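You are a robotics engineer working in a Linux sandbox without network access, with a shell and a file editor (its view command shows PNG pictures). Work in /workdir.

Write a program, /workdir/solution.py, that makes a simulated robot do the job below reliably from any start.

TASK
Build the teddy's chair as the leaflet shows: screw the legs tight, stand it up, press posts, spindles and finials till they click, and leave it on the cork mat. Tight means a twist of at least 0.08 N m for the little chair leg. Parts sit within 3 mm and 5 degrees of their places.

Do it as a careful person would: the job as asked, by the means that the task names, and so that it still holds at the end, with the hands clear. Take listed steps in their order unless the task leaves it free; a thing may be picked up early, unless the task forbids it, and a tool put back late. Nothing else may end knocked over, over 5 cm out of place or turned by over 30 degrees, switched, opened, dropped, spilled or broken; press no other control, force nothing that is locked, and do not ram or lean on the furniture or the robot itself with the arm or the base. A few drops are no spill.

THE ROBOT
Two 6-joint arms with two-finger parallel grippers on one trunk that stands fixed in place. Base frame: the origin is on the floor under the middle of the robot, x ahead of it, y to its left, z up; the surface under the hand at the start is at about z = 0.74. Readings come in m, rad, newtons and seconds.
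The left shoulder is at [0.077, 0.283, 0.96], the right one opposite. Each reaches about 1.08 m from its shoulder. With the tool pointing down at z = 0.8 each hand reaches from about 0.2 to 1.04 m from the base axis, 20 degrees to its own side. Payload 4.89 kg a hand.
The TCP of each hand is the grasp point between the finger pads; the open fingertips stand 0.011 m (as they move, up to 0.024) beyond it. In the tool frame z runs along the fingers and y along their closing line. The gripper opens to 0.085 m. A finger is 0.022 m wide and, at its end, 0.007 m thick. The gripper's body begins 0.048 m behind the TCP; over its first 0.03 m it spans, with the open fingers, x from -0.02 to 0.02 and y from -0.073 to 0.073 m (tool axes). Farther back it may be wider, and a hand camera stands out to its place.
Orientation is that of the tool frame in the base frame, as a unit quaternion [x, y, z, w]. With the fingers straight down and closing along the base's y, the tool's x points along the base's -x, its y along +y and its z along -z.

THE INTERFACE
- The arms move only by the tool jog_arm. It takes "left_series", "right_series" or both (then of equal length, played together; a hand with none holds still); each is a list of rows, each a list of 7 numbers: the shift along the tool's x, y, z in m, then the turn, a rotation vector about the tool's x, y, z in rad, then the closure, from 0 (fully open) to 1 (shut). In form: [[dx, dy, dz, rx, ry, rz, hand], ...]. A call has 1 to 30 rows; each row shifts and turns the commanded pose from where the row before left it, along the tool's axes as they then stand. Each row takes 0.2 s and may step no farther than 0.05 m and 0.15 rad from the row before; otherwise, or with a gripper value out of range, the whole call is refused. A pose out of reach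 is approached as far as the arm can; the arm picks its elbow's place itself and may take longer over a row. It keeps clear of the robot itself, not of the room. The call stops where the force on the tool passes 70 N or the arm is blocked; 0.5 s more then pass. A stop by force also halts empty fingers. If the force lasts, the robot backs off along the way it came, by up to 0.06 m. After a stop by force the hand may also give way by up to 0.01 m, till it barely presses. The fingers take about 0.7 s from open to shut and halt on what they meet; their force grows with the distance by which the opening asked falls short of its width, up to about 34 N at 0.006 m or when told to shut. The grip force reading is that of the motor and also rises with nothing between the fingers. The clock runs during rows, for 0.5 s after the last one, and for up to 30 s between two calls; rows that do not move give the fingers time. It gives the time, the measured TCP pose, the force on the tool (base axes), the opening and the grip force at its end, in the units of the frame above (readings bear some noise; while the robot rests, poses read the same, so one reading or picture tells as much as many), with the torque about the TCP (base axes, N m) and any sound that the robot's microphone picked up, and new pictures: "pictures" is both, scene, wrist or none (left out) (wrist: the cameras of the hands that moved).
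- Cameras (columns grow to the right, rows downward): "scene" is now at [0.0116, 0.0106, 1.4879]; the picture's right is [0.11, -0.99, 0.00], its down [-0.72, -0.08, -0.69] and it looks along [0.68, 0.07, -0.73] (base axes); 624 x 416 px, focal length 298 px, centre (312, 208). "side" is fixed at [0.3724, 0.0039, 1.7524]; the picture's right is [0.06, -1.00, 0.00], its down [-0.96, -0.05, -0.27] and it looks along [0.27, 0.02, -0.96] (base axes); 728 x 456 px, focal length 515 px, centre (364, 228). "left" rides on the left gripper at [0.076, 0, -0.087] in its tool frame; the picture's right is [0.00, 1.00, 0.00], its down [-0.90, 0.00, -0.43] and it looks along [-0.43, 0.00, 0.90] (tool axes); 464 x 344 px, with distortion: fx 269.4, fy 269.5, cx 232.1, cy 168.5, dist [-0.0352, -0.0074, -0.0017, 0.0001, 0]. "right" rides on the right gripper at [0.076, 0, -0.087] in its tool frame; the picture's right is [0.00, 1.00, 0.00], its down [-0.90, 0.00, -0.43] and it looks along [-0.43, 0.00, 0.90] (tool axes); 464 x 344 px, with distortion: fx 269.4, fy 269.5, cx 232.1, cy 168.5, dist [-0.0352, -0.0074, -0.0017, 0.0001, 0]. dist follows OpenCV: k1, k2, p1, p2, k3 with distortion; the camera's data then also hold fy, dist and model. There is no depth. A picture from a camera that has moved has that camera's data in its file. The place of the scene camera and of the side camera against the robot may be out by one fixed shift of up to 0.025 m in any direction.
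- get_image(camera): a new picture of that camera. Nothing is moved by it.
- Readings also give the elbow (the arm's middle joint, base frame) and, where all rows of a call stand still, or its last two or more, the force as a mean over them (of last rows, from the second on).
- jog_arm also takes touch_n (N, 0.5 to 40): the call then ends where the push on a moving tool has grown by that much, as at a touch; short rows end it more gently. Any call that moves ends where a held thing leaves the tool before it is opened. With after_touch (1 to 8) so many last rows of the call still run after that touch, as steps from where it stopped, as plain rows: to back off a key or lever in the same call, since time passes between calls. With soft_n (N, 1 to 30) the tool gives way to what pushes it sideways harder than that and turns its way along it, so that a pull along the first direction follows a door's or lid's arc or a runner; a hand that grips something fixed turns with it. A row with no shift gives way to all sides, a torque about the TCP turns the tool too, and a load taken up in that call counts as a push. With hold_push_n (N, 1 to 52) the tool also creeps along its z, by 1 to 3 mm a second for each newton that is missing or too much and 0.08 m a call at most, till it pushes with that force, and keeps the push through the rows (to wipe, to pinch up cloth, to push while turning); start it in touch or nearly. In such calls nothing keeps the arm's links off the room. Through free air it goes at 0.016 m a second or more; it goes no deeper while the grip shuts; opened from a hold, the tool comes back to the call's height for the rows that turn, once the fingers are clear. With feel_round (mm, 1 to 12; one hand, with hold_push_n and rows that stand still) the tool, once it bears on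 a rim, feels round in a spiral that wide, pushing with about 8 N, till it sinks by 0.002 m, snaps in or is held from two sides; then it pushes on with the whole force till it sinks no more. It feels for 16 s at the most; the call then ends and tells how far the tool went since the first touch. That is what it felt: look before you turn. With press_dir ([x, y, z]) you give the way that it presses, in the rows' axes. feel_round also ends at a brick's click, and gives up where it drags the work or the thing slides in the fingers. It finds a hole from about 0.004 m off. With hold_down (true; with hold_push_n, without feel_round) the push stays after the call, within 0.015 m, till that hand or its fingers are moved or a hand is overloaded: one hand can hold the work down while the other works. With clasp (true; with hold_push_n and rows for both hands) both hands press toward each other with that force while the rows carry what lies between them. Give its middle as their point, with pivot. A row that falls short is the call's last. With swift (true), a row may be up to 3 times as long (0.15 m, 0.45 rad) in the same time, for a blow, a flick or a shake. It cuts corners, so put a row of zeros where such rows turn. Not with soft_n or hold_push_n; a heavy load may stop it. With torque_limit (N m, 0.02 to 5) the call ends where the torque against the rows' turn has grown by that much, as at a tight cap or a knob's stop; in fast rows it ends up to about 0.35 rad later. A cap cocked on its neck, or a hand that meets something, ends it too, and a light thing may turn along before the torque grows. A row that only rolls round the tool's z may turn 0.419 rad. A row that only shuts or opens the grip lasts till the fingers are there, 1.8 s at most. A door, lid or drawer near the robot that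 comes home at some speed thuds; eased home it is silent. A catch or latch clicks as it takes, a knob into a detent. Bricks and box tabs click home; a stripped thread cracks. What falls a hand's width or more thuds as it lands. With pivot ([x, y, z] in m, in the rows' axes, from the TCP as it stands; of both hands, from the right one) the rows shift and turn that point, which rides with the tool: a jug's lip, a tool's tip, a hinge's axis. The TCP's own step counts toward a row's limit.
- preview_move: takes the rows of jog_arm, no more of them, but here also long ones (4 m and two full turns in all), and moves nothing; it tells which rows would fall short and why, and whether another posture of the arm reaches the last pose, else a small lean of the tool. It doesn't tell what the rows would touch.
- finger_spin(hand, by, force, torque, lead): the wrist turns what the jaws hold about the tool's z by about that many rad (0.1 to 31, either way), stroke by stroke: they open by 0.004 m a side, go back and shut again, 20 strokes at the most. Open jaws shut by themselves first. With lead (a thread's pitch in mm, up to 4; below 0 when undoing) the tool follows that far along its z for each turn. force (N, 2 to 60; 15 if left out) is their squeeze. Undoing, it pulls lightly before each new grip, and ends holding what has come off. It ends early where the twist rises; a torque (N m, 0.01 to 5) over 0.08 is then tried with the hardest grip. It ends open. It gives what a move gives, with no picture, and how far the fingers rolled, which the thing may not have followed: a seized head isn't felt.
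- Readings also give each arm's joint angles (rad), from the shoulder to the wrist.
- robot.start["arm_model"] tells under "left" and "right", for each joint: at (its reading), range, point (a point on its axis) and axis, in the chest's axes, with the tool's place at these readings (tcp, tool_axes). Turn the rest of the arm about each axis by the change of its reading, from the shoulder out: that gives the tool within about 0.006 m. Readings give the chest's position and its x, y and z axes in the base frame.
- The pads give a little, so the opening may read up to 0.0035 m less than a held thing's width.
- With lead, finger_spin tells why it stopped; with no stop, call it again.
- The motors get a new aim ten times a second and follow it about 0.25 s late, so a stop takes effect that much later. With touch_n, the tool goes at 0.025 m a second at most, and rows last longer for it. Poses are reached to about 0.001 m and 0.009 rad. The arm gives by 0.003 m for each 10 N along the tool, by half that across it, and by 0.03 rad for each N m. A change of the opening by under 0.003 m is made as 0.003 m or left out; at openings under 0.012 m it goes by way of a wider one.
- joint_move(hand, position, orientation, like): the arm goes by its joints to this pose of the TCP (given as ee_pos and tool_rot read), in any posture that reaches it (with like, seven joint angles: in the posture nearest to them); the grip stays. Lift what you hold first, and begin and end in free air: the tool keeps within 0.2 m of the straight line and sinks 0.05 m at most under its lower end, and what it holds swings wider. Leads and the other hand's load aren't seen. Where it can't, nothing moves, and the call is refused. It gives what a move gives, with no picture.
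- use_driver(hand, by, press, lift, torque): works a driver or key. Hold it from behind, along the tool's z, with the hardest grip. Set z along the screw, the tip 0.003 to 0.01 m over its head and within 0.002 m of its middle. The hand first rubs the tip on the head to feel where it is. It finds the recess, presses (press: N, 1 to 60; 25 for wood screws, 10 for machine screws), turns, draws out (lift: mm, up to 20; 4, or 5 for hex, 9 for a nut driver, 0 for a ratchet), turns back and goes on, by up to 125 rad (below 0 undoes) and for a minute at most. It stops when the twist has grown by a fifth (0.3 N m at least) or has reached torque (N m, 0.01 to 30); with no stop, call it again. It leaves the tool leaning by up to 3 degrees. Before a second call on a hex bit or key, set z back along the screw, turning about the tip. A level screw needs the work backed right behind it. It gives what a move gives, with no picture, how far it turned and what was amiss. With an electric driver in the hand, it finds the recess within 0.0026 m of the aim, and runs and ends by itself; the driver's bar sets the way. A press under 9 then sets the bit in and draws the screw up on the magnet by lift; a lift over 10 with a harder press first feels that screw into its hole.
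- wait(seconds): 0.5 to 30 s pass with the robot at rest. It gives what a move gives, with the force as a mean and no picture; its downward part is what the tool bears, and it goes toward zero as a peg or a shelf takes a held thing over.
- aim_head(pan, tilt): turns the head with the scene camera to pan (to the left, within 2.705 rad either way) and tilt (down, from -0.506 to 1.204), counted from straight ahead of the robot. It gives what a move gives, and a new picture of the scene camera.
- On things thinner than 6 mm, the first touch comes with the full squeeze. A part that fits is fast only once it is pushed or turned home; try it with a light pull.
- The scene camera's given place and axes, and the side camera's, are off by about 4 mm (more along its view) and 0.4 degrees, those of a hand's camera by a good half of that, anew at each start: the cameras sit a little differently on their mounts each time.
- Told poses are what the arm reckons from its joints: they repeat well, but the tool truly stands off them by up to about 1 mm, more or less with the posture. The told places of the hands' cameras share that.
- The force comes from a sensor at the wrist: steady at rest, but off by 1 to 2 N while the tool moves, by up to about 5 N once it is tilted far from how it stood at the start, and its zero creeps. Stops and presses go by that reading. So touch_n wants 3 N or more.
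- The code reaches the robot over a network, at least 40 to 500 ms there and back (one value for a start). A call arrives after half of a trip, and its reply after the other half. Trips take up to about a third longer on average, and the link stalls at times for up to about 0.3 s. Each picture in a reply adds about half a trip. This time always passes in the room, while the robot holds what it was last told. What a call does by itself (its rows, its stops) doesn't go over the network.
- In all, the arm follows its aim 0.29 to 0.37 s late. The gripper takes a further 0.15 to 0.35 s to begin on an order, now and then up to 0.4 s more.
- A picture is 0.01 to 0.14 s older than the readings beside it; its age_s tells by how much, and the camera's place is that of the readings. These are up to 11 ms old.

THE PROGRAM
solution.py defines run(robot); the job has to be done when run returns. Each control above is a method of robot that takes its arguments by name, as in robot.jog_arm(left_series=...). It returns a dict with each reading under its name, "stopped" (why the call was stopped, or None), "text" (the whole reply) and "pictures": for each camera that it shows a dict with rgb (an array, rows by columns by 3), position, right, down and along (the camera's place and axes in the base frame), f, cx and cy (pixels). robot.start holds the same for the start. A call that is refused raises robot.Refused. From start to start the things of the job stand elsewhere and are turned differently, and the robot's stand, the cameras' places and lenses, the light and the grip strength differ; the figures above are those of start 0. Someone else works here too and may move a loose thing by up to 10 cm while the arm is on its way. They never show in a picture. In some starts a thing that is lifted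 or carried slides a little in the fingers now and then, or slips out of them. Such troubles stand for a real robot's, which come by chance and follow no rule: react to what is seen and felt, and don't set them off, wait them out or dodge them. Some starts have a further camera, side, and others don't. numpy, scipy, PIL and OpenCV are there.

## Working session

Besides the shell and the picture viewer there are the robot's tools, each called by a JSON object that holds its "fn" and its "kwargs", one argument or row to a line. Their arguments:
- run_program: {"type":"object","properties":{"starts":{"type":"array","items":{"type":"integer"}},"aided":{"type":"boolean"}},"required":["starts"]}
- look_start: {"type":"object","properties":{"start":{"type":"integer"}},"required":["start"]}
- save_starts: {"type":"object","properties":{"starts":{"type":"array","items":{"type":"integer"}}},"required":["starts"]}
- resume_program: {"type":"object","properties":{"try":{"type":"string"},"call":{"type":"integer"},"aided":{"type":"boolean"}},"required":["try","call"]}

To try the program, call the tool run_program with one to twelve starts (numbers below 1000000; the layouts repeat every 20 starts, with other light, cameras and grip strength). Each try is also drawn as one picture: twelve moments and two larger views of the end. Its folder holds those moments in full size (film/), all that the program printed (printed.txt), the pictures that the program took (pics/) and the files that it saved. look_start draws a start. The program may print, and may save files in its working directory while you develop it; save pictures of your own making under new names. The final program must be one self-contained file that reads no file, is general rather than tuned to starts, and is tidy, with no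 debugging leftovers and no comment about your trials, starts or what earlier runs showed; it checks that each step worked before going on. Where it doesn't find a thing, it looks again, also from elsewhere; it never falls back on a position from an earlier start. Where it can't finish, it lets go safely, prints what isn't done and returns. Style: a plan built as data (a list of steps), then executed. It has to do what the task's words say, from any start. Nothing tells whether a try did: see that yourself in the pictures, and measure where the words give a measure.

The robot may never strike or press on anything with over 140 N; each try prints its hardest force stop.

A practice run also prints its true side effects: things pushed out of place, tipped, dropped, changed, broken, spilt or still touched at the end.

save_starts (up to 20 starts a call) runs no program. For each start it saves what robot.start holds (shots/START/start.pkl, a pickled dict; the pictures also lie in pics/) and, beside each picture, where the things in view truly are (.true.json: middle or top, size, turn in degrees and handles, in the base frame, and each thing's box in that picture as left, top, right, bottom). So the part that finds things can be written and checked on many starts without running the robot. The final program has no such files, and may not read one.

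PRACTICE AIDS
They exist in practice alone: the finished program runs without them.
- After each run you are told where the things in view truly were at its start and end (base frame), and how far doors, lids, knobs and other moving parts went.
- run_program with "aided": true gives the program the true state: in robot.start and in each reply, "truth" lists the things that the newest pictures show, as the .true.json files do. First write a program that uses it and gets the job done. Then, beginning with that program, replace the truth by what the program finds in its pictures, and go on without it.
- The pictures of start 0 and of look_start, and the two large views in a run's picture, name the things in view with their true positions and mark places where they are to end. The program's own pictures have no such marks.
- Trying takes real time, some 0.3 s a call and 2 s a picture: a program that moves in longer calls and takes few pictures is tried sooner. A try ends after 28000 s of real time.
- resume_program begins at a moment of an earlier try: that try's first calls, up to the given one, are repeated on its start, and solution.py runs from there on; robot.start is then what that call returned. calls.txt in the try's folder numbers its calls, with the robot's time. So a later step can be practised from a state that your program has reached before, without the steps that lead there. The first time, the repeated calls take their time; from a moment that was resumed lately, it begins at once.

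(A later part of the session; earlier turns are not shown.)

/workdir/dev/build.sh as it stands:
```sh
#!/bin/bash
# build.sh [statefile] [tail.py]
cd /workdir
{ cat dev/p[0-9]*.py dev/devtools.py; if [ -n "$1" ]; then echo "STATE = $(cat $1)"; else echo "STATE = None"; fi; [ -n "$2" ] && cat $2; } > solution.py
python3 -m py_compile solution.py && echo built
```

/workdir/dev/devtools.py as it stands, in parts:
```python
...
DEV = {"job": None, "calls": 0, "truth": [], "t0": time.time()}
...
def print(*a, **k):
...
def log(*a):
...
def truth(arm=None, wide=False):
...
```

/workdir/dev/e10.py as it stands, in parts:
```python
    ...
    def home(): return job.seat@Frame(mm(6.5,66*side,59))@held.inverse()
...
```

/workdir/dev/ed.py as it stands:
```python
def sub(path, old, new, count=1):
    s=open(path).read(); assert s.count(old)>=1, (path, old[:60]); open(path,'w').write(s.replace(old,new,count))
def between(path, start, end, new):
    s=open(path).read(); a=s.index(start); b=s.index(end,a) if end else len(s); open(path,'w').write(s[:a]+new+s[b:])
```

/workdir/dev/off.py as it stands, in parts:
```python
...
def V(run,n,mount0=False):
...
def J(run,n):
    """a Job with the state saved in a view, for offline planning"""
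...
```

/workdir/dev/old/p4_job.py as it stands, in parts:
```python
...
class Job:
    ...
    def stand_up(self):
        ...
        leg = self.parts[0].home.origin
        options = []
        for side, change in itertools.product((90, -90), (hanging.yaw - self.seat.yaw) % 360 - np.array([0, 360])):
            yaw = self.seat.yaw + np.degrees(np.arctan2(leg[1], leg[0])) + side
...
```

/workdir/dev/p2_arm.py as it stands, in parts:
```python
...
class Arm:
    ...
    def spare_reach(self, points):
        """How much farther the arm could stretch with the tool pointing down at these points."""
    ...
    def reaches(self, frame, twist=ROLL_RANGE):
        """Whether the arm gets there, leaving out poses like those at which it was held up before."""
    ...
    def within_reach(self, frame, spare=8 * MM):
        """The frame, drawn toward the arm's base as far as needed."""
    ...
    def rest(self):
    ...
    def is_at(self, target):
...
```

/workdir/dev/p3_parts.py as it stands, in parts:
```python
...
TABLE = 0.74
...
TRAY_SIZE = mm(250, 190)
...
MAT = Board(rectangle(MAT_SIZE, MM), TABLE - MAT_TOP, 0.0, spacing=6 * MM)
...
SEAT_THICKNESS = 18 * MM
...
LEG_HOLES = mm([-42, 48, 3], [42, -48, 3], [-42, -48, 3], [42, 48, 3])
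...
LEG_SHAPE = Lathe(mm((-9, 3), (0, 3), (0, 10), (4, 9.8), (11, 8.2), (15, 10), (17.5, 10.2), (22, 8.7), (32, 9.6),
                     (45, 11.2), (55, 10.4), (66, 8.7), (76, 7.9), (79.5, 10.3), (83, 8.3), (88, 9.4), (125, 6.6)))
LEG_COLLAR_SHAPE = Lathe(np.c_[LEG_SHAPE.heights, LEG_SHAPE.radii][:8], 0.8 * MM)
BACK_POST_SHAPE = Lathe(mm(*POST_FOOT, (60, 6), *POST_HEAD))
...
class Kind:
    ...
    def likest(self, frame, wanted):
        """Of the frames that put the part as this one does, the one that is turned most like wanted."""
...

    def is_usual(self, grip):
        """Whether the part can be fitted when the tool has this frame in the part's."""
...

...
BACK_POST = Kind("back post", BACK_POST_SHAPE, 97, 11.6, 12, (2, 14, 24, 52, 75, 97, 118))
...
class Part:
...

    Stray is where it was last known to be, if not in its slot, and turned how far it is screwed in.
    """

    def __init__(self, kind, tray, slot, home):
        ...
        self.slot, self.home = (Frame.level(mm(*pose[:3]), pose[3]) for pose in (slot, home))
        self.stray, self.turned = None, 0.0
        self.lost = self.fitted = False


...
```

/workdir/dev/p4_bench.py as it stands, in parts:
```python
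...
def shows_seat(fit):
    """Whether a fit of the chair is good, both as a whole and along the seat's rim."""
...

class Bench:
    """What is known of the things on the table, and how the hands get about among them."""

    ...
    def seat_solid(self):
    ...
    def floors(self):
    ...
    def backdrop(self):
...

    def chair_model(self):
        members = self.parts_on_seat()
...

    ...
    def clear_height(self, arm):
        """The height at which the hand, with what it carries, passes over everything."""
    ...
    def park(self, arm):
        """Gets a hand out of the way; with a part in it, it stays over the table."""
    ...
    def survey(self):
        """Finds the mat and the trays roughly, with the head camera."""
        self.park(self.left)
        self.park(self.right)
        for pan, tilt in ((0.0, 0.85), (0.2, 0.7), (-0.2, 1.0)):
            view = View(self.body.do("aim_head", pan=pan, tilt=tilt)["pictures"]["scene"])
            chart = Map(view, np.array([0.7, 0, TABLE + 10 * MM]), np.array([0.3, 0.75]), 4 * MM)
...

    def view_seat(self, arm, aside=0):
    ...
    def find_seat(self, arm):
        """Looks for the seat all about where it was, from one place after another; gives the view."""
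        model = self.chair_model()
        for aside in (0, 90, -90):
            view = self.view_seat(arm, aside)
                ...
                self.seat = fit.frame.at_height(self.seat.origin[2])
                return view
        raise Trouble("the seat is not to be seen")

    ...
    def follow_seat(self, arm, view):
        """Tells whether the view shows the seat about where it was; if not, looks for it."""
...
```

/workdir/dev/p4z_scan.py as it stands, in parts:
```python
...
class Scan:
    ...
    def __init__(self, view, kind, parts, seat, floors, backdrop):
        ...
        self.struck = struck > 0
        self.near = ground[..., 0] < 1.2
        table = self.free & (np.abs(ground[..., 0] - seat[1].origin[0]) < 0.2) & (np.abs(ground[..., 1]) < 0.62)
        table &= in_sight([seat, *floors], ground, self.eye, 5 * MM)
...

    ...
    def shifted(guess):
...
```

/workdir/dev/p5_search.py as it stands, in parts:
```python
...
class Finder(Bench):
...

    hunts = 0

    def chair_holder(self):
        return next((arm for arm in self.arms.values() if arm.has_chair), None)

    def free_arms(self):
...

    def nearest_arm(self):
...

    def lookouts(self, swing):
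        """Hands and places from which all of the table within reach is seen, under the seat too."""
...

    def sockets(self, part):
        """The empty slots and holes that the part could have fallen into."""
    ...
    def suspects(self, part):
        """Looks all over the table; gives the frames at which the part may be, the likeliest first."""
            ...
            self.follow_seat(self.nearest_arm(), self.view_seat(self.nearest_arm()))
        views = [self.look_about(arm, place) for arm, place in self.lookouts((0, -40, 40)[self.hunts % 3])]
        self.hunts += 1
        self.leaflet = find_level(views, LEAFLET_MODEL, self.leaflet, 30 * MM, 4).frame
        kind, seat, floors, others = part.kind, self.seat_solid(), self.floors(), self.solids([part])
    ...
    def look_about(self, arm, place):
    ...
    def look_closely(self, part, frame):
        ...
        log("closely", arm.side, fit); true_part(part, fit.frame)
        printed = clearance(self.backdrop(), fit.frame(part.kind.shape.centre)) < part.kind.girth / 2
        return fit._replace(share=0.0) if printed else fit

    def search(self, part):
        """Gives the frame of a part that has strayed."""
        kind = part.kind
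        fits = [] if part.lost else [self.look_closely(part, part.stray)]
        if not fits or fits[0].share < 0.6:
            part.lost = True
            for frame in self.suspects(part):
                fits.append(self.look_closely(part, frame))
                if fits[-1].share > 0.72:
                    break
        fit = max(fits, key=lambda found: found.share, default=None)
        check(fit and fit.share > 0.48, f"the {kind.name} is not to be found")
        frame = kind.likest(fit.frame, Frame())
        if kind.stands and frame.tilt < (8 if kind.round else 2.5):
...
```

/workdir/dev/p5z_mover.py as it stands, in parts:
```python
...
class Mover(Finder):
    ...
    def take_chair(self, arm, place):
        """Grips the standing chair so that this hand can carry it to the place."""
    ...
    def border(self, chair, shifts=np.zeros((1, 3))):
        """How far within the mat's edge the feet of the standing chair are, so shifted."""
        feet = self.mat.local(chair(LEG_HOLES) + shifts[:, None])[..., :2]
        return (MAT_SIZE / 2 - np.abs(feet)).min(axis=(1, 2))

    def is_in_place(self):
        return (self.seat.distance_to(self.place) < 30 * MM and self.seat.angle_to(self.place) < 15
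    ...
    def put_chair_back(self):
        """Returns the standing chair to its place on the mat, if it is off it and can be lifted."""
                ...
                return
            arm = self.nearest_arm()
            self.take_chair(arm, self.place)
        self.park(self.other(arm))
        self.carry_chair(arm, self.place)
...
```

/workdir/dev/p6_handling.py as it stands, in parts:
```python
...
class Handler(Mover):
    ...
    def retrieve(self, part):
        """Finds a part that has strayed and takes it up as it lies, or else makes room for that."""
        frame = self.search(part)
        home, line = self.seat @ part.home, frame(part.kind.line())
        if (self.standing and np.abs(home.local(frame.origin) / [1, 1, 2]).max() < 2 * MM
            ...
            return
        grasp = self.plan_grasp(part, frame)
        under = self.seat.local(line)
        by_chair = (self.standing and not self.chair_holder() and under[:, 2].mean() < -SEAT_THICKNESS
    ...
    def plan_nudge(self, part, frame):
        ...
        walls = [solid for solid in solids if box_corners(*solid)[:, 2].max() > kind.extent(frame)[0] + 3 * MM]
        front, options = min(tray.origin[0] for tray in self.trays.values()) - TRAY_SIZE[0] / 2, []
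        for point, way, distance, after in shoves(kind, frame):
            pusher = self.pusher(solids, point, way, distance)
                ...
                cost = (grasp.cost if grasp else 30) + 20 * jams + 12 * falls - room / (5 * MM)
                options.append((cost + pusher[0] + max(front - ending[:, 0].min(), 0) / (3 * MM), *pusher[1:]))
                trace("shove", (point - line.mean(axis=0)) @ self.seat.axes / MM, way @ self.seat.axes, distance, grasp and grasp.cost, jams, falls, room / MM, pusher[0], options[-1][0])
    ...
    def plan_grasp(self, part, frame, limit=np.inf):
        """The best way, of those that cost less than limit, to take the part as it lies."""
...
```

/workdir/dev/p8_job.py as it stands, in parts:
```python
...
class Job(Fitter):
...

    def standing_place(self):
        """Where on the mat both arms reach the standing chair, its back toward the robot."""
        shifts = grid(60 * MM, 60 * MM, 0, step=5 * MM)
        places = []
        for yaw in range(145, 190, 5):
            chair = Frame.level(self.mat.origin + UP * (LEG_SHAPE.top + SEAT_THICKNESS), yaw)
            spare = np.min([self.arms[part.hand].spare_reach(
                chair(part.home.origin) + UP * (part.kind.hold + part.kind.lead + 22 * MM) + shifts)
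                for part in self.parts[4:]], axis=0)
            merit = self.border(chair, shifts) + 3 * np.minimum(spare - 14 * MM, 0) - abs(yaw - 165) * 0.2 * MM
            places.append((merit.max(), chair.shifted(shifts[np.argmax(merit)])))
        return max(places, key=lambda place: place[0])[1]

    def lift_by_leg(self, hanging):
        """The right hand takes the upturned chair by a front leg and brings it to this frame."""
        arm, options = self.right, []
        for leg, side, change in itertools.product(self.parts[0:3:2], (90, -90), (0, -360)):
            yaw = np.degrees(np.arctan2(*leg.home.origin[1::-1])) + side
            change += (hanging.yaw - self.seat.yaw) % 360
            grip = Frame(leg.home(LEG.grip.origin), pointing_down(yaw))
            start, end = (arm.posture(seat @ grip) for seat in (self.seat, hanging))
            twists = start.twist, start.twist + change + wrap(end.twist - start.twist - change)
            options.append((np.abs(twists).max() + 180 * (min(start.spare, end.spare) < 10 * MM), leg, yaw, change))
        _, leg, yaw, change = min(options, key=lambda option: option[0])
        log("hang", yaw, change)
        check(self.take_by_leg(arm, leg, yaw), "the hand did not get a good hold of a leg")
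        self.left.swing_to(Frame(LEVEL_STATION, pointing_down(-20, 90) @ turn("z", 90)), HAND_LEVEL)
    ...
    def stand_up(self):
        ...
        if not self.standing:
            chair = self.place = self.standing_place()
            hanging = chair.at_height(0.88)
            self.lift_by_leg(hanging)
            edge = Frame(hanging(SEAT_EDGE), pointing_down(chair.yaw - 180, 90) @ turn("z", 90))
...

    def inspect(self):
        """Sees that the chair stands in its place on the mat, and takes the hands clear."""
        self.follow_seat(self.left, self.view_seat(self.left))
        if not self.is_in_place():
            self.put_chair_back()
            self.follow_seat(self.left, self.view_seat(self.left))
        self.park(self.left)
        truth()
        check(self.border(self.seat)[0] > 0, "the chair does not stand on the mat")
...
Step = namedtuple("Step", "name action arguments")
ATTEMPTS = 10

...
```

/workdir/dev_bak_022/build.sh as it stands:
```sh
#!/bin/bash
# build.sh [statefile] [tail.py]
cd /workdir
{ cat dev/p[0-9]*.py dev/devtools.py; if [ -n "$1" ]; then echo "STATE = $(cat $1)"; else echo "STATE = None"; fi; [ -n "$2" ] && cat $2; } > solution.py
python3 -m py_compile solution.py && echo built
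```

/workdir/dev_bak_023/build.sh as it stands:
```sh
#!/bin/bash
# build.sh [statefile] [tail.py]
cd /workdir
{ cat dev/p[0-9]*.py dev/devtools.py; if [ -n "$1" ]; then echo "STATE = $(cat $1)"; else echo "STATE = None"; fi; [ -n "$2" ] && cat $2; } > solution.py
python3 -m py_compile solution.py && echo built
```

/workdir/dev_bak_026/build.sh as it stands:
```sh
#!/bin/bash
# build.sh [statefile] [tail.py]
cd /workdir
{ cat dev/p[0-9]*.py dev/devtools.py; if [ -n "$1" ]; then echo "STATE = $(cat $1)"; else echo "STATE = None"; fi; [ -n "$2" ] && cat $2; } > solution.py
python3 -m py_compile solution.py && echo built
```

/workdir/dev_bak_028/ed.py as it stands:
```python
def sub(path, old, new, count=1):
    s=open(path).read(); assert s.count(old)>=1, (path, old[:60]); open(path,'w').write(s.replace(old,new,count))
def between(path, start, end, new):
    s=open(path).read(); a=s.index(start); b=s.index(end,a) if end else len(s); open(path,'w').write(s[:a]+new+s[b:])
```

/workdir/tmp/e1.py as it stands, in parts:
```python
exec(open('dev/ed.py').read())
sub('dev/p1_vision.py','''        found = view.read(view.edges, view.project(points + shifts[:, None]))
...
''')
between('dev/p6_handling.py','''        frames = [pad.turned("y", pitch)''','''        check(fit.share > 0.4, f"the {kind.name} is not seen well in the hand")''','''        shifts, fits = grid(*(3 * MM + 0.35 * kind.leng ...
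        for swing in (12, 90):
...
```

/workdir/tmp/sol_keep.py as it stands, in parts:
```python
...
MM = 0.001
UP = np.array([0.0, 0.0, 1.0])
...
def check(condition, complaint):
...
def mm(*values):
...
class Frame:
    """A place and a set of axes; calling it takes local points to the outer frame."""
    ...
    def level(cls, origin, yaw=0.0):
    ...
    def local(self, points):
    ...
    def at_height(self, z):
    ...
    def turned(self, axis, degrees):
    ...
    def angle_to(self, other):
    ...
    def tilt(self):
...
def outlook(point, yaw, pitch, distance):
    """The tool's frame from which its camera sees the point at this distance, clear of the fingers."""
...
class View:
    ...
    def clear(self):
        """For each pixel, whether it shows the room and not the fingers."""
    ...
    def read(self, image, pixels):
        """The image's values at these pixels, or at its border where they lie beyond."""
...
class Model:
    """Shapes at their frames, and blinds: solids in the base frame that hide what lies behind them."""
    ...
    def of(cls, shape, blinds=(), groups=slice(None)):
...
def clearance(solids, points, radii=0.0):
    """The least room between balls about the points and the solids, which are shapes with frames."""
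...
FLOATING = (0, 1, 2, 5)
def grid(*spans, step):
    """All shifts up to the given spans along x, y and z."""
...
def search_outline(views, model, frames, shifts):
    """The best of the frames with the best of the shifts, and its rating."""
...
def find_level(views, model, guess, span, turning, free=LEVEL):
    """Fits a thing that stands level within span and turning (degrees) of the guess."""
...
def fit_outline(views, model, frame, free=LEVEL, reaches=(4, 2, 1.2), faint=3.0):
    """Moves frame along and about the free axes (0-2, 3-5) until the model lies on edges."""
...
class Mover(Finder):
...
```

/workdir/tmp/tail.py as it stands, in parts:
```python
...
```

```bash
cd /workdir; python3 - <<'E'
exec(open('dev/ed.py').read())
# ---- parts
p='dev/p3_parts.py'
sub(p,'''    def is_usual(self, grip):''','''    def is_at(self, frame, place):
        """Whether the part, found at this frame, sits in this place."""
        return (np.abs(place.local(frame.origin) / [1, 1, 2]).max() < 2 * MM
                and self.likest(frame, place).angle_to(place) < 6)

    def is_usual(self, grip):''')
sub(p,'''    Stray is where it was last known to be, if not in its slot, and turned how far it is screwed in.
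''','''    Stray is where it was last known to be, if not in its slot, hunts how often the table has been
    searched for it, and turned how far it is screwed in.
''')
sub(p,"        self.stray, self.turned = None, 0.0\n","        self.stray, self.hunts, self.turned = None, 0, 0.0\n")
# ---- bench
p='dev/p4_bench.py'
sub(p,'''    def chair_model(self):''','''    def front(self):
        """The x of the trays' near ends, a little behind the table's edge."""
        return min(tray.origin[0] for tray in self.trays.values()) - TRAY_SIZE[0] / 2

    def chair_model(self):''')
# ---- scan
p='dev/p4z_scan.py'
sub(p,"        self.near = ground[..., 0] < 1.2\n","        self.near = (ground[..., 0] > min(frame.origin[0] for _, frame in floors) - 0.27) & (ground[..., 0] < 1.2)\n")
# ---- search
p='dev/p5_search.py'
sub(p,'''    hunts = 0

''','')
between(p,'    def lookouts(self, swing):','    def sockets(','''    def lookouts(self, arm, swing):
        """Places from which the hand sees its half of the table: two toward the chair, and then the rest."""
        seat, tray = (frame.at_height(TABLE).origin for frame in (self.seat, self.trays[arm.side]))
        aside = mm(0, arm.sign, 0)
        for point, yaw, pitch in ((seat + 60 * aside, -80, 5), (seat, -15, 12), (tray - 30 * aside, 0, -15),
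                                  (tray - 140 * aside - mm(90, 0, 0), 0, -15), (tray + mm(240, 0, 0), 0, 10),
                                  (tray + 200 * aside, 0, -15)):
            place = outlook(point, arm.sign * (yaw + swing), pitch, 0.46)
            place = arm.within_reach(place.at_height(max(place.origin[2], self.clear_height(arm))))
            if arm.reaches(place):
                yield place

''')
sub(p,'''        views = [self.look_about(arm, place) for arm, place in self.lookouts((0, -40, 40)[self.hunts % 3])]
        self.hunts += 1
''','''        views = [self.look_about(arm, place) for arm in self.free_arms()
                 for place in self.lookouts(arm, (0, -40, 40)[part.hunts % 3])]
        part.hunts += 1
''')
sub(p,'''        printed = clearance(self.backdrop(), fit.frame(part.kind.shape.centre)) < part.kind.girth / 2
        return fit._replace(share=0.0) if printed else fit
''','''        return fit if self.may_lie_at(part, fit.frame) else fit._replace(share=0.0)

    def may_lie_at(self, part, frame):
        """Whether the part would be over the table there, borne by something, and not inside it."""
        kind, centre = part.kind, frame(part.kind.shape.centre)
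        solids = [self.seat_solid(), *self.solids([part]), *self.floors(), *self.backdrop()]
        return (centre[0] > self.front() - 0.15 and clearance(self.backdrop(), centre) > kind.girth / 2
                and clearance(solids, centre) > -2 * MM and clearance(solids, frame(kind.line())) < kind.girth + 15 * MM)
''')
between(p,'    def search(self, part):',"        frame = kind.likest(fit.frame, Frame())",'''    def search(self, part):
        """Gives the frame of a part that has strayed. A doubtful sighting counts only after several hunts."""
        kind = part.kind
        fit = None if part.lost else self.look_closely(part, part.stray)
        if not fit or fit.share < 0.6:
            part.lost, fits = True, [fit] if fit else []
            for frame in self.suspects(part):
                fits.append(self.look_closely(part, frame))
                if fits[-1].share > 0.72:
                    break
            fit = max(fits, key=lambda found: found.share, default=None)
            check(fit and fit.share > max(0.48, 0.72 - 0.06 * part.hunts), f"the {kind.name} is not to be found")
''')
# ---- mover
p='dev/p5z_mover.py'
sub(p,'''    def is_in_place(self):''','''    def standing_place(self):
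        """Where on the mat the arms reach the standing chair for what is left to do, its back toward the robot."""
        parts = [part for part in self.parts[4:] if not part.fitted or part.kind is BACK_POST]
        shifts, places = grid(60 * MM, 60 * MM, 0, step=5 * MM), []
        for yaw in range(145, 190, 5):
            chair = Frame.level(self.mat.origin + UP * (LEG_SHAPE.top + SEAT_THICKNESS), yaw)
            spare = np.min([self.arms[part.tray].spare_reach(
                chair(part.home.origin) + UP * (part.kind.hold + part.kind.lead + 22 * MM) + shifts)
                for part in parts], axis=0)
            merit = self.border(chair, shifts) + 3 * np.minimum(spare - 14 * MM, 0) - abs(yaw - 165) * 0.2 * MM
            places.append((merit.max(), chair.shifted(shifts[np.argmax(merit)])))
        return max(places, key=lambda place: place[0])[1]

    def find_place(self):
        """Looks for the mat anew, as someone may have moved it, and chooses the chair's place on it."""
        arm, model = self.nearest_arm(), Model.of(MAT, [self.seat_solid(), *self.solids()])
        for swing in (0, -40, 40):
            views = [self.look_about(arm, place) for place in itertools.islice(self.lookouts(arm, swing), 2)]
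            fit = find_level(views, model, self.mat, 110 * MM, 24)
            log("mat", round(fit.share, 2), fit.frame, self.mat)
            if fit.share > 0.42:
                self.mat = fit.frame
                break
        self.place = self.standing_place()

    def is_in_place(self):''')
sub(p,'''            arm = self.nearest_arm()
            self.take_chair(arm, self.place)
''','''            self.find_place()
            if self.is_in_place():
                return
            arm = self.nearest_arm()
            self.take_chair(arm, self.place)
''')
# ---- handling
p='dev/p6_handling.py'
between(p,"        frame = self.search(part)\n","        grasp = self.plan_grasp(part, frame)\n",'''        frame, slot = self.search(part), self.trays[part.tray] @ part.slot
        if self.standing and part.kind.is_at(frame, self.seat @ part.home):
            part.fitted = True
            return
        if part.kind.round and part.kind.is_at(frame, slot):
            frame = slot
        line = frame(part.kind.line())
''')
sub(p,"        front, options = min(tray.origin[0] for tray in self.trays.values()) - TRAY_SIZE[0] / 2, []\n","        options = []\n")
sub(p,"max(front - ending[:, 0].min(), 0)","max(self.front() - ending[:, 0].min(), 0)")
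# ---- job
p='dev/p8_job.py'
between(p,'    def standing_place(self):','    def lift_by_leg(','')
sub(p,'''            chair = self.place = self.standing_place()
            hanging = chair.at_height(0.88)
''','''            self.find_place()
            chair, hanging = self.place, self.place.at_height(0.88)
''')
between(p,'    def inspect(self):','        self.park(self.left)\n        truth()','''    def inspect(self):
        """Sees that the chair stands well within the mat's edges, and takes the hands clear."""
        self.follow_seat(self.left, self.view_seat(self.left))
        self.find_place()
        if self.border(self.seat)[0] < 8 * MM:
            self.put_chair_back()
            self.follow_seat(self.left, self.view_seat(self.left))
''')
sub(p,'''        self.park(self.left)
        truth()
        check(self.border''','''        self.park(self.left)
        self.park(self.right)
        truth()
        check(self.border''')
sub(p,'ATTEMPTS = 10','ATTEMPTS = 15')
E
grep -n "hunts\|lookouts" dev/*.py tmp/tail.py | grep -v "^dev/e" ; cat dev/final.py; cat dev/lint.py
```

```text
dev/p3_parts.py:153:    Stray is where it was last known to be, if not in its slot, hunts how often the table has been
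dev/p3_parts.py:160:        self.stray, self.hunts, self.turned = None, 0, 0.0
dev/p5_search.py:26:    def lookouts(self, arm, swing):
dev/p5_search.py:49:                 for place in self.lookouts(arm, (0, -40, 40)[part.hunts % 3])]
dev/p5_search.py:50:        part.hunts += 1
dev/p5_search.py:112:        """Gives the frame of a part that has strayed. A doubtful sighting counts only after several hunts."""
dev/p5_search.py:122:            check(fit and fit.share > max(0.48, 0.72 - 0.06 * part.hunts), f"the {kind.name} is not to be found")
dev/p5z_mover.py:100:            views = [self.look_about(arm, place) for place in itertools.islice(self.lookouts(arm, swing), 2)]
"""final.py [out]: the sources without their development lines, with a few checks"""
import ast, glob, re, sys
out = sys.argv[1] if sys.argv[1:] else '/workdir/solution.py'
src = ''.join(open(f).read() for f in sorted(glob.glob('/workdir/dev/p[0-9]*.py')))
src = ''.join(l for l in src.splitlines(True) if not re.match(r'\s*(log|trace|truth|true_part)\(', l))
src = src.rstrip() + '\n'
tree = ast.parse(src)
for w in ('DEV', 'truth', 'trace', 'pickle', 'true_part', 'open\\(', '[^.]log\\(', '; [a-z_.]+\\('):
    for m in re.finditer(w, src): print('leftover', src.count('\n', 0, m.start()) + 1, m.group())
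for n, l in enumerate(src.split('\n'), 1):
    if len(l) > 120 or l != l.rstrip(): print('line', n, len(l), l.strip()[:150])
for f in ast.walk(tree):
    if isinstance(f, ast.FunctionDef):
        names = [n for n in ast.walk(f) if isinstance(n, ast.Name)]
        unused = ({n.id for n in names if isinstance(n.ctx, ast.Store)} | {a.arg for a in f.args.args}) - {n.id for n in names if isinstance(n.ctx, ast.Load)} - {'_', 'self', 'cls'}
        if unused: print('unused in', f.name, unused)
stored = {n.attr for n in ast.walk(tree) if isinstance(n, ast.Attribute) and isinstance(n.ctx, ast.Store)}
print('attributes never read', stored - {n.attr for n in ast.walk(tree) if isinstance(n, ast.Attribute) and isinstance(n.ctx, ast.Load)})
open(out, 'w').write(src)
print(out, src.count('\n'), 'lines')
import ast,builtins,sys,re
src=open(sys.argv[1] if sys.argv[1:] else 'solution.py').read(); tree=ast.parse(src)
import symtable
def walk(t):
    yield t
    for c in t.get_children(): yield from walk(c)
top=symtable.symtable(src,'s','exec'); defined={s.get_name() for s in top.get_symbols() if s.is_assigned() or s.is_imported() or s.is_namespace()}|set(dir(builtins))
for t in walk(top):
    for s in t.get_symbols():
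        if s.is_global() and s.is_referenced() and s.get_name() not in defined: print('undefined',s.get_name(),t.get_name())
names=[n.name for n in ast.walk(tree) if isinstance(n,(ast.FunctionDef,ast.ClassDef))]+[s.get_name() for s in top.get_symbols() if s.is_assigned() or s.is_imported()]
for n in sorted(set(names)):
    if len(re.findall(r'\b'+n+r'\b',src))<2 and not n.startswith('__') and n!='run': print('unused',n)
attrs={n.attr for n in ast.walk(tree) if isinstance(n,ast.Attribute) and isinstance(n.value,ast.Name) and n.value.id in('self','arm','job','kind','part','giver','taker','view','left','right')}
known=set(names)|{n.attr for n in ast.walk(tree) if isinstance(n,ast.Attribute) and isinstance(n.ctx,ast.Store)}|{t.id for c in ast.walk(tree) if isinstance(c,ast.ClassDef) for n in c.body if isinstance(n,ast.Assign) for t in n.targets}
print('unknown attributes',attrs-known)
```

```bash
cd /workdir; python3 dev/final.py tmp/clean_044.py && python3 dev/lint.py tmp/clean_044.py; cat > tmp/t23.py <<'E'
DEV["last"] = 23
E
ls runs/026_start40/state_* | tail -3; grep -n "STEP 23" runs/026_start40/log.txt
```

```text
line 1496 121 and clearance(solids, centre) > -2 * MM and clearance(solids, frame(kind.line())) < kind.girth + 15 * MM)
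attributes never read set()
tmp/clean_044.py 2432 lines
unknown attributes set()
runs/026_start40/state_0526.txt
runs/026_start40/state_0543.txt
runs/026_start40/state_0546.txt
215:#543 t=1338.4 STEP 23 look the chair over
```

```bash
cd /workdir; python3 - <<'E'
exec(open('dev/ed.py').read())
p='dev/p5_search.py'
between(p,'        kind, centre = part.kind, frame(part.kind.shape.centre)\n        solids = [self.seat_solid(), *self.solids([part]), *self.floors(), *self.backdrop()]','    def search(','''        centre, line, girth = frame(part.kind.shape.centre), frame(part.kind.line()), part.kind.girth
        solids = [self.seat_solid(), *self.solids([part]), *self.floors(), *self.backdrop()]
        return (centre[0] > self.front() - 0.15 and clearance(self.backdrop(), centre) > girth / 2
                and clearance(solids, centre) > -2 * MM and clearance(solids, line) < girth + 15 * MM)

''')
E
python3 dev/final.py tmp/clean_044.py
cat > tmp/t23.py <<'E'
def _setup(job):
    pass
_inspect = Job.inspect
def _off_mat(self):
    """first sets the finished chair down near the mat's edge"""
    if not DEV.get("moved"):
        DEV["moved"] = True
        place = self.seat.shifted(mm(-20, 75, 0)).turned("z", 10)
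        self.take_chair(self.left, place); self.carry_chair(self.left, place); self.release_chair(self.left)
        self.mat = self.mat.shifted(mm(-20, 75, 0)); self.place = place
        log("moved off", self.seat); truth()
    _inspect(self)
Job.inspect = _off_mat
E
bash dev/build.sh runs/026_start40/state_0543.txt tmp/t23.py
```

```text
attributes never read set()
tmp/clean_044.py 2432 lines
built
```

{"fn": "resume_program", "kwargs": {
  "try": "026_start40",
  "call": 543,
  "aided": true
}}

```text
start 40: the program ran to its end; ended at 2924 s after 218 calls; force stops 0; side effects: none; picture: runs/044_start40/film.png
truly, at the start (base frame, m): cork mat top [0.718, 0.102, 0.744], turned -110.0 degrees; little chair seat middle [0.718, 0.102, 0.753], turned 70.0 degrees; armrest middle [0.729, 0.32, 0.773], turned -90.0 degrees; armrest middle [0.64, 0.408, 0.773], turned 0.0 degrees; top rail middle [0.58, -0.255, 0.777], turned -90.0 degrees; little chair leg middle [0.769, 0.443, 0.818], turned -90.0 degrees; little chair leg middle [0.769, 0.378, 0.818], turned -90.0 degrees; little chair leg middle [0.704, 0.443, 0.818], turned -90.0 degrees; little chair leg middle [0.704, 0.378, 0.818], turned -90.0 degrees; back post middle [0.76, -0.195, 0.824], turned -90.0 degrees; back post middle [0.76, -0.315, 0.824], turned -90.0 degrees; short arm post middle [0.645, -0.195, 0.789], turned -90.0 degrees; short arm post middle [0.645, -0.315, 0.789], turned -90.0 degrees; back spindle middle [0.703, -0.195, 0.821], turned -90.0 degrees; back spindle middle [0.73, -0.255, 0.821], turned -90.0 degrees; back spindle middle [0.703, -0.315, 0.821], turned -90.0 degrees
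truly, at the end (base frame, m): cork mat top [0.72, 0.103, 0.744], turned -110.0 degrees; little chair seat middle [0.658, 0.16, 0.878], turned 83.0 degrees; armrest middle [0.657, 0.23, 0.949], turned 83.0 degrees; armrest middle [0.641, 0.099, 0.955], turned 83.0 degrees; top rail middle [0.594, 0.173, 1.026], turned 83.0 degrees; little chair leg middle [0.625, 0.209, 0.807], turned -106.0 degrees; little chair leg middle [0.697, 0.104, 0.815], turned -104.0 degrees; little chair leg middle [0.614, 0.114, 0.811], turned -107.0 degrees; little chair leg middle [0.709, 0.199, 0.811], turned -104.0 degrees; back post middle [0.606, 0.236, 0.945], turned -97.0 degrees; back post middle [0.59, 0.105, 0.951], turned -97.0 degrees; short arm post middle [0.7, 0.223, 0.915], turned 174.0 degrees; short arm post middle [0.684, 0.092, 0.92], turned -6.0 degrees; back spindle middle [0.602, 0.202, 0.945], turned -7.0 degrees; back spindle middle [0.594, 0.138, 0.947], turned -6.0 degrees; back spindle middle [0.598, 0.17, 0.946], turned -7.0 degrees
look the chair over: the seat is not to be seen
look the chair over: the seat is not to be seen
look the chair over: the seat is not to be seen
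look the chair over: the seat is not to be seen
look the chair over: the seat is not to be seen
look the chair over: the seat is not to be seen
look the chair over: the seat is not to be seen
look the chair over: the seat is not to be seen
look the chair over: the seat is not to be seen
look the chair over: the seat is not to be seen
look the chair over: the seat is not to be seen
look the chair over: the seat is not to be seen
look the chair over: the seat is not to be seen
look the chair over: the seat is not to be seen
look the chair over: the seat is not to be seen
Not done: look the chair over
```

```bash
cd /workdir; grep -v TRUE runs/044_start40/log.txt | cut -c1-250 | head -14; grep TRUE runs/044_start40/log.txt | sed -n 3p | cut -c1-400; ls runs/044_start40/v*.pkl | head -5
```

```text
#543 t=1338.4 STEP 23 look the chair over
#545 t=1343.4 seat 0.83 0.92 [687.6  75.9 887. ] mm, yaw 160.49, tilt 0.00 [-0.87 -0.01  0.  ]
#549 t=1352.7 lifted [ 2.2  0.4 -3.8] [ 0.43  0.47 -0.11]
#552 t=1360.0 down [ 0.24 -0.48  2.05]
#555 t=1363.9 moved off [666.7 151.2 887. ] mm, yaw 170.67, tilt 0.00
#558 t=1368.5 seat 0.28 0.29 [670.  161.3 887. ] mm, yaw 173.39, tilt 0.00 [ -1.54 -10.55   0.  ]
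#560 t=1371.5 find seat [(0.43, 0.02), (0.24, 0.12), (0.3, 0.31), (0.23, 0.36)] [659.1 177.1 886.6] mm, yaw -97.30, tilt 0.00 [666.7 151.2 887. ] mm, yaw 170.67, tilt 0.00
#562 t=1399.6 find seat [(0.43, 0.29), (0.27, 0.33), (0.2, 0.28), (0.25, 0.14)] [655.5 165.2 891.9] mm, yaw 172.81, tilt 0.00 [666.7 151.2 887. ] mm, yaw 170.67, tilt 0.00
#564 t=1433.0 find seat [(0.55, 0.15), (0.3, 0.55), (0.31, 0.39), (0.29, 0.33)] [657.6 164.3 882.7] mm, yaw 174.51, tilt 0.00 [666.7 151.2 887. ] mm, yaw 170.67, tilt 0.00
look the chair over: the seat is not to be seen
#564 t=1433.0 TROUBLE
#571 t=1468.3 seat 0.28 0.21 [670.1 161.5 887. ] mm, yaw 173.41, tilt 0.00 [ -1.6  -10.72   0.  ]
#573 t=1471.3 find seat [(0.44, 0.04), (0.23, 0.14), (0.26, 0.11), (0.27, 0.66)] [660.3 174.5 883.5] mm, yaw 83.80, tilt 0.00 [666.7 151.2 887. ] mm, yaw 170.67, tilt 0.00
#575 t=1499.6 find seat [(0.42, 0.23), (0.24, 0.26), (0.14, 0.0), (0.17, 0.4)] [655.4 165.3 892.3] mm, yaw 172.79, tilt 0.00 [666.7 151.2 887. ] mm, yaw 170.67, tilt 0.00
    TRUE [('mat', [720, 103, 744], -110.0, None), ('seat', [658, 160, 878], 83.0, 4), ('armrest', [657, 230, 949], 83.0, 4), ('armrest', [641, 99, 955], 83.0, 4), ('rail', [594, 173, 1026], 83.0, 4), ('leg', [625, 209, 807], -106.0, 4), ('leg', [697, 104, 815], -104.0, 4), ('leg', [614, 114, 811], -107.0, 4), ('leg', [709, 199, 811], -104.0, 4), ('post', [606, 236, 945], -97.0, 4), ('post', [590, 
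runs/044_start40/v0545.pkl
runs/044_start40/v0558.pkl
runs/044_start40/v0560.pkl
runs/044_start40/v0562.pkl
runs/044_start40/v0564.pkl
```

```bash
cd /workdir; cat > tmp/mv.py <<'E'
import glob,re,numpy as np
for f in sorted(glob.glob('/workdir/runs/0[012]*_start*/log.txt')):
    L=open(f).read().split('\n'); step=0; out=[]; last=None
    mats=[np.array(eval(m)) for l in L for m in re.findall(r"\('mat', (\[[^\]]*\])",l)]
    if mats and np.abs(mats[0]-mats[-1]).max()>8: out.append(f'MAT {mats[0]}->{mats[-1]}')
    for l in L:
        if ' STEP ' in l: step=int(l.split()[3])
        if ' find seat ' in l and step not in (1,3):
            p=re.findall(r'\[\s*([-\d.]+)\s+([-\d.]+)\s+[-\d.]+\s*\] mm',l)
            if len(p)==2:
                d=np.hypot(*(np.array(p[0],float)-np.array(p[1],float)))
                if d>12 and last!=step: out.append(f'step {step} seat {d:.0f}'); last=step
    if out: print(f.split('/')[-2],out)
E
python3 tmp/mv.py; ls runs/0[012]*_start*/log.txt | wc -l
```

```text
019_start13 ['step 10 seat 32']
019_start15 ['step 8 seat 22', 'step 10 seat 22']
022_start0 ['step 10 seat 16', 'step 17 seat 75']
022_start14 ['step 8 seat 15', 'step 9 seat 21', 'step 18 seat 22']
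022_start17 ['step 7 seat 14']
022_start18 ['step 12 seat 62']
022_start6 ['step 7 seat 12']
022_start8 ['step 12 seat 136']
023_start21 ['step 7 seat 16', 'step 8 seat 26']
023_start25 ['step 7 seat 20', 'step 10 seat 13']
023_start27 ['step 10 seat 19']
023_start31 ['step 9 seat 33']
026_start35 ['step 8 seat 58']
026_start44 ['step 18 seat 15']
54
```

```bash
cd /workdir; cat > tmp/tip.py <<'E'
exec(open('/workdir/dev/off.py').read())
rn='044_start40'
for n in (558,560,562,564):
    j=J(rn,n); v=V(rn,n); model=j.chair_model(); t0=time.time()
    guesses=[find_level([v], model, j.seat.turned("z", yaw), 130 * MM, 46).frame for yaw in (0, 90)]
    fits=[find_level([v], model, g.turned("z", flip), 6 * MM, 2, FLOATING) for g in guesses for flip in (0, 180)]
    t1=time.time()
    for f in fits[:4]:
        fr=f.frame.at_height(j.seat.origin[2])
        frames=[fr.turned('xy',t[:2]) for t in grid(4,4,0,step=2)]
        g,r=search_outline([v],model,frames,grid(15*MM,15*MM,0,step=1.5*MM))
        fit=fit_outline([v],model,g,(0,1,3,4,5),(3,2,1.5,1.2))
        print(n,f'{f.share:.2f} {f.shares[0]:.2f} ->',f'{r:.2f} {fit.share:.2f} {fit.shares[0]:.2f}',fit.frame,f'{t1-t0:.0f}+{time.time()-t1:.0f}s'); t1=time.time()
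E
python3 tmp/tip.py
```

```text
558 0.43 0.00 -> 0.63 0.77 1.00 [657.6 160.9 887.1] mm, yaw 173.26, tilt 3.35 33+2s
558 0.25 0.09 -> 0.16 0.25 0.26 [637.4 166.1 886.9] mm, yaw -4.37, tilt 4.42 35+2s
558 0.28 0.33 -> 0.22 0.31 0.52 [658.5 161.8 887.1] mm, yaw -95.59, tilt 4.68 37+2s
558 0.25 0.66 -> 0.17 0.23 0.66 [659.8 175.  887. ] mm, yaw 83.29, tilt 1.30 38+2s
560 0.43 0.02 -> 0.62 0.77 1.00 [657.5 161.  887.1] mm, yaw 173.27, tilt 3.35 33+2s
560 0.24 0.12 -> 0.17 0.25 0.14 [635.7 166.7 887.1] mm, yaw -4.03, tilt 4.20 35+2s
560 0.30 0.31 -> 0.25 0.34 0.15 [655.8 163.1 887. ] mm, yaw -97.89, tilt 4.00 37+2s
560 0.23 0.36 -> 0.17 0.26 0.66 [659.8 175.1 887. ] mm, yaw 83.45, tilt 1.26 38+2s
562 0.43 0.29 -> 0.53 0.87 0.79 [658.1 161.3 887.1] mm, yaw 173.27, tilt 3.34 38+2s
562 0.27 0.33 -> 0.13 0.26 0.43 [659.5 161.9 887.1] mm, yaw -9.52, tilt 2.99 40+2s
562 0.20 0.28 -> 0.08 0.18 0.18 [658.3 197.8 886.9] mm, yaw -93.66, tilt 3.64 42+2s
562 0.25 0.14 -> 0.19 0.30 0.41 [667.5 192.  886.9] mm, yaw 82.64, tilt 0.74 44+2s
564 0.55 0.15 -> 0.39 0.84 0.89 [658.2 160.5 887.1] mm, yaw 173.06, tilt 3.86 35+2s
564 0.30 0.55 -> 0.17 0.35 0.59 [636.1 163.  886.9] mm, yaw -6.10, tilt 3.42 37+2s
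564 0.31 0.39 -> 0.19 0.40 0.63 [659.7 155.4 887. ] mm, yaw -96.84, tilt 2.84 38+2s
564 0.29 0.33 -> 0.04 0.32 0.39 [658.3 160.5 886.9] mm, yaw 87.15, tilt 4.39 40+2s
```

```bash
cd /workdir; python3 - <<'E'
exec(open('dev/ed.py').read())
p='dev/p4_bench.py'
sub(p,'''class Bench:
''','''def fit_tipped(view, model, guess):
    """Fits a chair that has tipped a little, as it does with a foot off the mat."""
    frames = [guess.turned("xy", tilt[:2]) for tilt in grid(4, 4, 0, step=2)]
    frame, _ = search_outline([view], model, frames, grid(15 * MM, 15 * MM, 0, step=1.5 * MM))
    return fit_outline([view], model, frame, (0, 1, 3, 4, 5), (3, 2, 1.5, 1.2))


class Bench:
''')
between(p,'        model = self.chair_model()\n        for aside in (0, 90, -90):','                return view\n','''        model, level = self.chair_model(), Frame.level(self.seat.origin, self.seat.yaw)
        for aside in (0, 90, -90):
            view = self.view_seat(arm, aside)
            guesses = [find_level([view], model, level.turned("z", yaw), 130 * MM, 46).frame for yaw in (0, 90)]
            fits = [find_level([view], model, guess.turned("z", flip), 6 * MM, 2, FLOATING)
                    for guess in guesses for flip in (0, 180)]
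            if self.standing:
                fits += [fit_tipped(view, model, fit.frame.at_height(level.origin[2])) for fit in fits]
            fit = max(fits, key=lambda found: found.share + found.shares[0] / 2 - 0.2 * (found.frame.tilt > 0.01))
            log("find seat", [(round(f.share, 2), round(f.shares[0], 2)) for f in fits], fit.frame, self.seat)
            if shows_seat(fit):
                self.seat = fit.frame.at_height(level.origin[2])
''')
p='dev/p5z_mover.py'
sub(p,'''        feet = self.mat.local(chair(LEG_HOLES) + shifts[:, None])[..., :2]
''','''        feet = self.mat.local(chair(LEG_HOLES * [1, 1, 0] - UP * SEAT_HEIGHT) + shifts[:, None])[..., :2]
''')
sub(p,"UP * (LEG_SHAPE.top + SEAT_THICKNESS), yaw)","UP * SEAT_HEIGHT, yaw)")
sub('dev/p3_parts.py','''LEG_COLLAR_SHAPE =''','''SEAT_HEIGHT = LEG_SHAPE.top + SEAT_THICKNESS
LEG_COLLAR_SHAPE =''')
E
python3 dev/final.py tmp/clean_044.py; bash dev/build.sh runs/026_start40/state_0543.txt tmp/t23.py
```

```text
attributes never read set()
tmp/clean_044.py 2442 lines
built
```

{"fn": "resume_program", "kwargs": {
  "try": "026_start40",
  "call": 543,
  "aided": true
}}

```text
start 40: the program ran to its end; ended at 1461 s after 43 calls; force stops 0; side effects: none; picture: runs/045_start40/film.png
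truly, at the start (base frame, m): cork mat top [0.718, 0.102, 0.744], turned -110.0 degrees; little chair seat middle [0.718, 0.102, 0.753], turned 70.0 degrees; armrest middle [0.729, 0.32, 0.773], turned -90.0 degrees; armrest middle [0.64, 0.408, 0.773], turned 0.0 degrees; top rail middle [0.58, -0.255, 0.777], turned -90.0 degrees; little chair leg middle [0.769, 0.443, 0.818], turned -90.0 degrees; little chair leg middle [0.769, 0.378, 0.818], turned -90.0 degrees; little chair leg middle [0.704, 0.443, 0.818], turned -90.0 degrees; little chair leg middle [0.704, 0.378, 0.818], turned -90.0 degrees; back post middle [0.76, -0.195, 0.824], turned -90.0 degrees; back post middle [0.76, -0.315, 0.824], turned -90.0 degrees; short arm post middle [0.645, -0.195, 0.789], turned -90.0 degrees; short arm post middle [0.645, -0.315, 0.789], turned -90.0 degrees; back spindle middle [0.703, -0.195, 0.821], turned -90.0 degrees; back spindle middle [0.73, -0.255, 0.821], turned -90.0 degrees; back spindle middle [0.703, -0.315, 0.821], turned -90.0 degrees
truly, at the end (base frame, m): cork mat top [0.72, 0.103, 0.744], turned -110.0 degrees; little chair seat middle [0.706, 0.089, 0.878], turned 71.0 degrees; armrest middle [0.721, 0.154, 0.952], turned 71.0 degrees; armrest middle [0.679, 0.03, 0.952], turned 71.0 degrees; top rail middle [0.65, 0.108, 1.029], turned 71.0 degrees; little chair leg middle [0.682, 0.148, 0.811], turned -118.0 degrees; little chair leg middle [0.73, 0.03, 0.811], turned -117.0 degrees; little chair leg middle [0.65, 0.058, 0.811], turned -119.0 degrees; back post middle [0.673, 0.17, 0.951], turned -109.0 degrees; back post middle [0.629, 0.046, 0.951], turned -110.0 degrees; short arm post middle [0.76, 0.14, 0.916], turned 161.0 degrees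; short arm post middle [0.717, 0.015, 0.916], turned -19.0 degrees; back spindle middle [0.661, 0.138, 0.949], turned -19.0 degrees; back spindle middle [0.64, 0.078, 0.949], turned -19.0 degrees; back spindle middle [0.651, 0.108, 0.949], turned -19.0 degrees; finial middle [0.672, 0.17, 1.05], turned -109.0 degrees
The chair is built and stands on the mat.
```

```bash
cd /workdir; grep -n "STEP 10" runs/026_start40/log.txt; cat > tmp/t10.py <<'E'
DEV["last"] = 13
_stand, _place = Job.stand_up, Mover.standing_place
def _off_mat(self):
    Mover.standing_place = lambda s: _place(s).shifted(mm(-35, 55, 0))
    try: _stand(self)
    finally: Mover.standing_place = _place; self.place = _place(self)
    truth()
Job.stand_up = _off_mat
E
n=$(grep "STEP 10" runs/026_start40/log.txt | sed 's/#\([0-9]*\).*/\1/'); echo $n; bash dev/build.sh runs/026_start40/state_0$n.txt tmp/t10.py
```

```text
77:#215 t=551.2 STEP 10 stand the chair up
215
built
```

{"fn": "resume_program", "kwargs": {
  "try": "026_start40",
  "call": 215,
  "aided": true
}}

```text
start 40: the program ran to its end; ended at 1861 s after 402 calls; force stops 0; side effects: none; picture: runs/046_start40/film.png
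truly, at the start (base frame, m): cork mat top [0.718, 0.102, 0.744], turned -110.0 degrees; little chair seat middle [0.718, 0.102, 0.753], turned 70.0 degrees; armrest middle [0.729, 0.32, 0.773], turned -90.0 degrees; armrest middle [0.64, 0.408, 0.773], turned 0.0 degrees; top rail middle [0.58, -0.255, 0.777], turned -90.0 degrees; little chair leg middle [0.769, 0.443, 0.818], turned -90.0 degrees; little chair leg middle [0.769, 0.378, 0.818], turned -90.0 degrees; little chair leg middle [0.704, 0.443, 0.818], turned -90.0 degrees; little chair leg middle [0.704, 0.378, 0.818], turned -90.0 degrees; back post middle [0.76, -0.195, 0.824], turned -90.0 degrees; back post middle [0.76, -0.315, 0.824], turned -90.0 degrees; short arm post middle [0.645, -0.195, 0.789], turned -90.0 degrees; short arm post middle [0.645, -0.315, 0.789], turned -90.0 degrees; back spindle middle [0.703, -0.195, 0.821], turned -90.0 degrees; back spindle middle [0.73, -0.255, 0.821], turned -90.0 degrees; back spindle middle [0.703, -0.315, 0.821], turned -90.0 degrees
truly, at the end (base frame, m): cork mat top [0.719, 0.102, 0.744], turned -110.0 degrees; little chair seat middle [0.644, 0.132, 0.876], turned 71.0 degrees; armrest middle [0.729, 0.32, 0.773], turned -90.0 degrees; armrest middle [0.64, 0.408, 0.773], turned 0.0 degrees; top rail middle [0.58, -0.255, 0.777], turned -90.0 degrees; little chair leg middle [0.622, 0.19, 0.807], turned -118.0 degrees; little chair leg middle [0.671, 0.072, 0.811], turned -116.0 degrees; little chair leg middle [0.592, 0.099, 0.807], turned -119.0 degrees; little chair leg middle [0.702, 0.163, 0.811], turned -116.0 degrees; back post middle [0.759, -0.196, 0.824], turned 0.0 degrees; back post middle [0.76, -0.315, 0.824], turned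 -90.0 degrees; short arm post middle [0.645, -0.195, 0.789], turned -90.0 degrees; short arm post middle [0.645, -0.315, 0.789], turned -90.0 degrees; back spindle middle [0.703, -0.195, 0.821], turned -90.0 degrees; back spindle middle [0.73, -0.255, 0.821], turned -90.0 degrees; back spindle middle [0.703, -0.315, 0.821], turned -90.0 degrees
press in part 5 (back post): the seat is not seen well enough
press in part 5 (back post): the seat is not seen well enough
press in part 5 (back post): the seat is not seen well enough
press in part 5 (back post): the seat is not seen well enough
press in part 5 (back post): the seat is not seen well enough
press in part 5 (back post): the seat is not seen well enough
press in part 5 (back post): the seat is not seen well enough
press in part 5 (back post): the seat is not seen well enough
press in part 5 (back post): the seat is not seen well enough
press in part 5 (back post): the seat is not seen well enough
press in part 5 (back post): the seat is not seen well enough
press in part 5 (back post): the seat is not seen well enough
press in part 5 (back post): the seat is not seen well enough
press in part 5 (back post): the seat is not seen well enough
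press in part 5 (back post): the seat is not seen well enough
Not done: press in part 5 (back post); press in part 6 (back post); press in part 7 (short post); press in part 8 (short post); put on part 9 (armrest); put on part 10 (armrest); press in part 11 (spindle); press in part 12 (spindle); press in part 13 (spindle); put on part 14 (top rail); press in part 15 (finial); press in part 16 (finial); look the chair over
```

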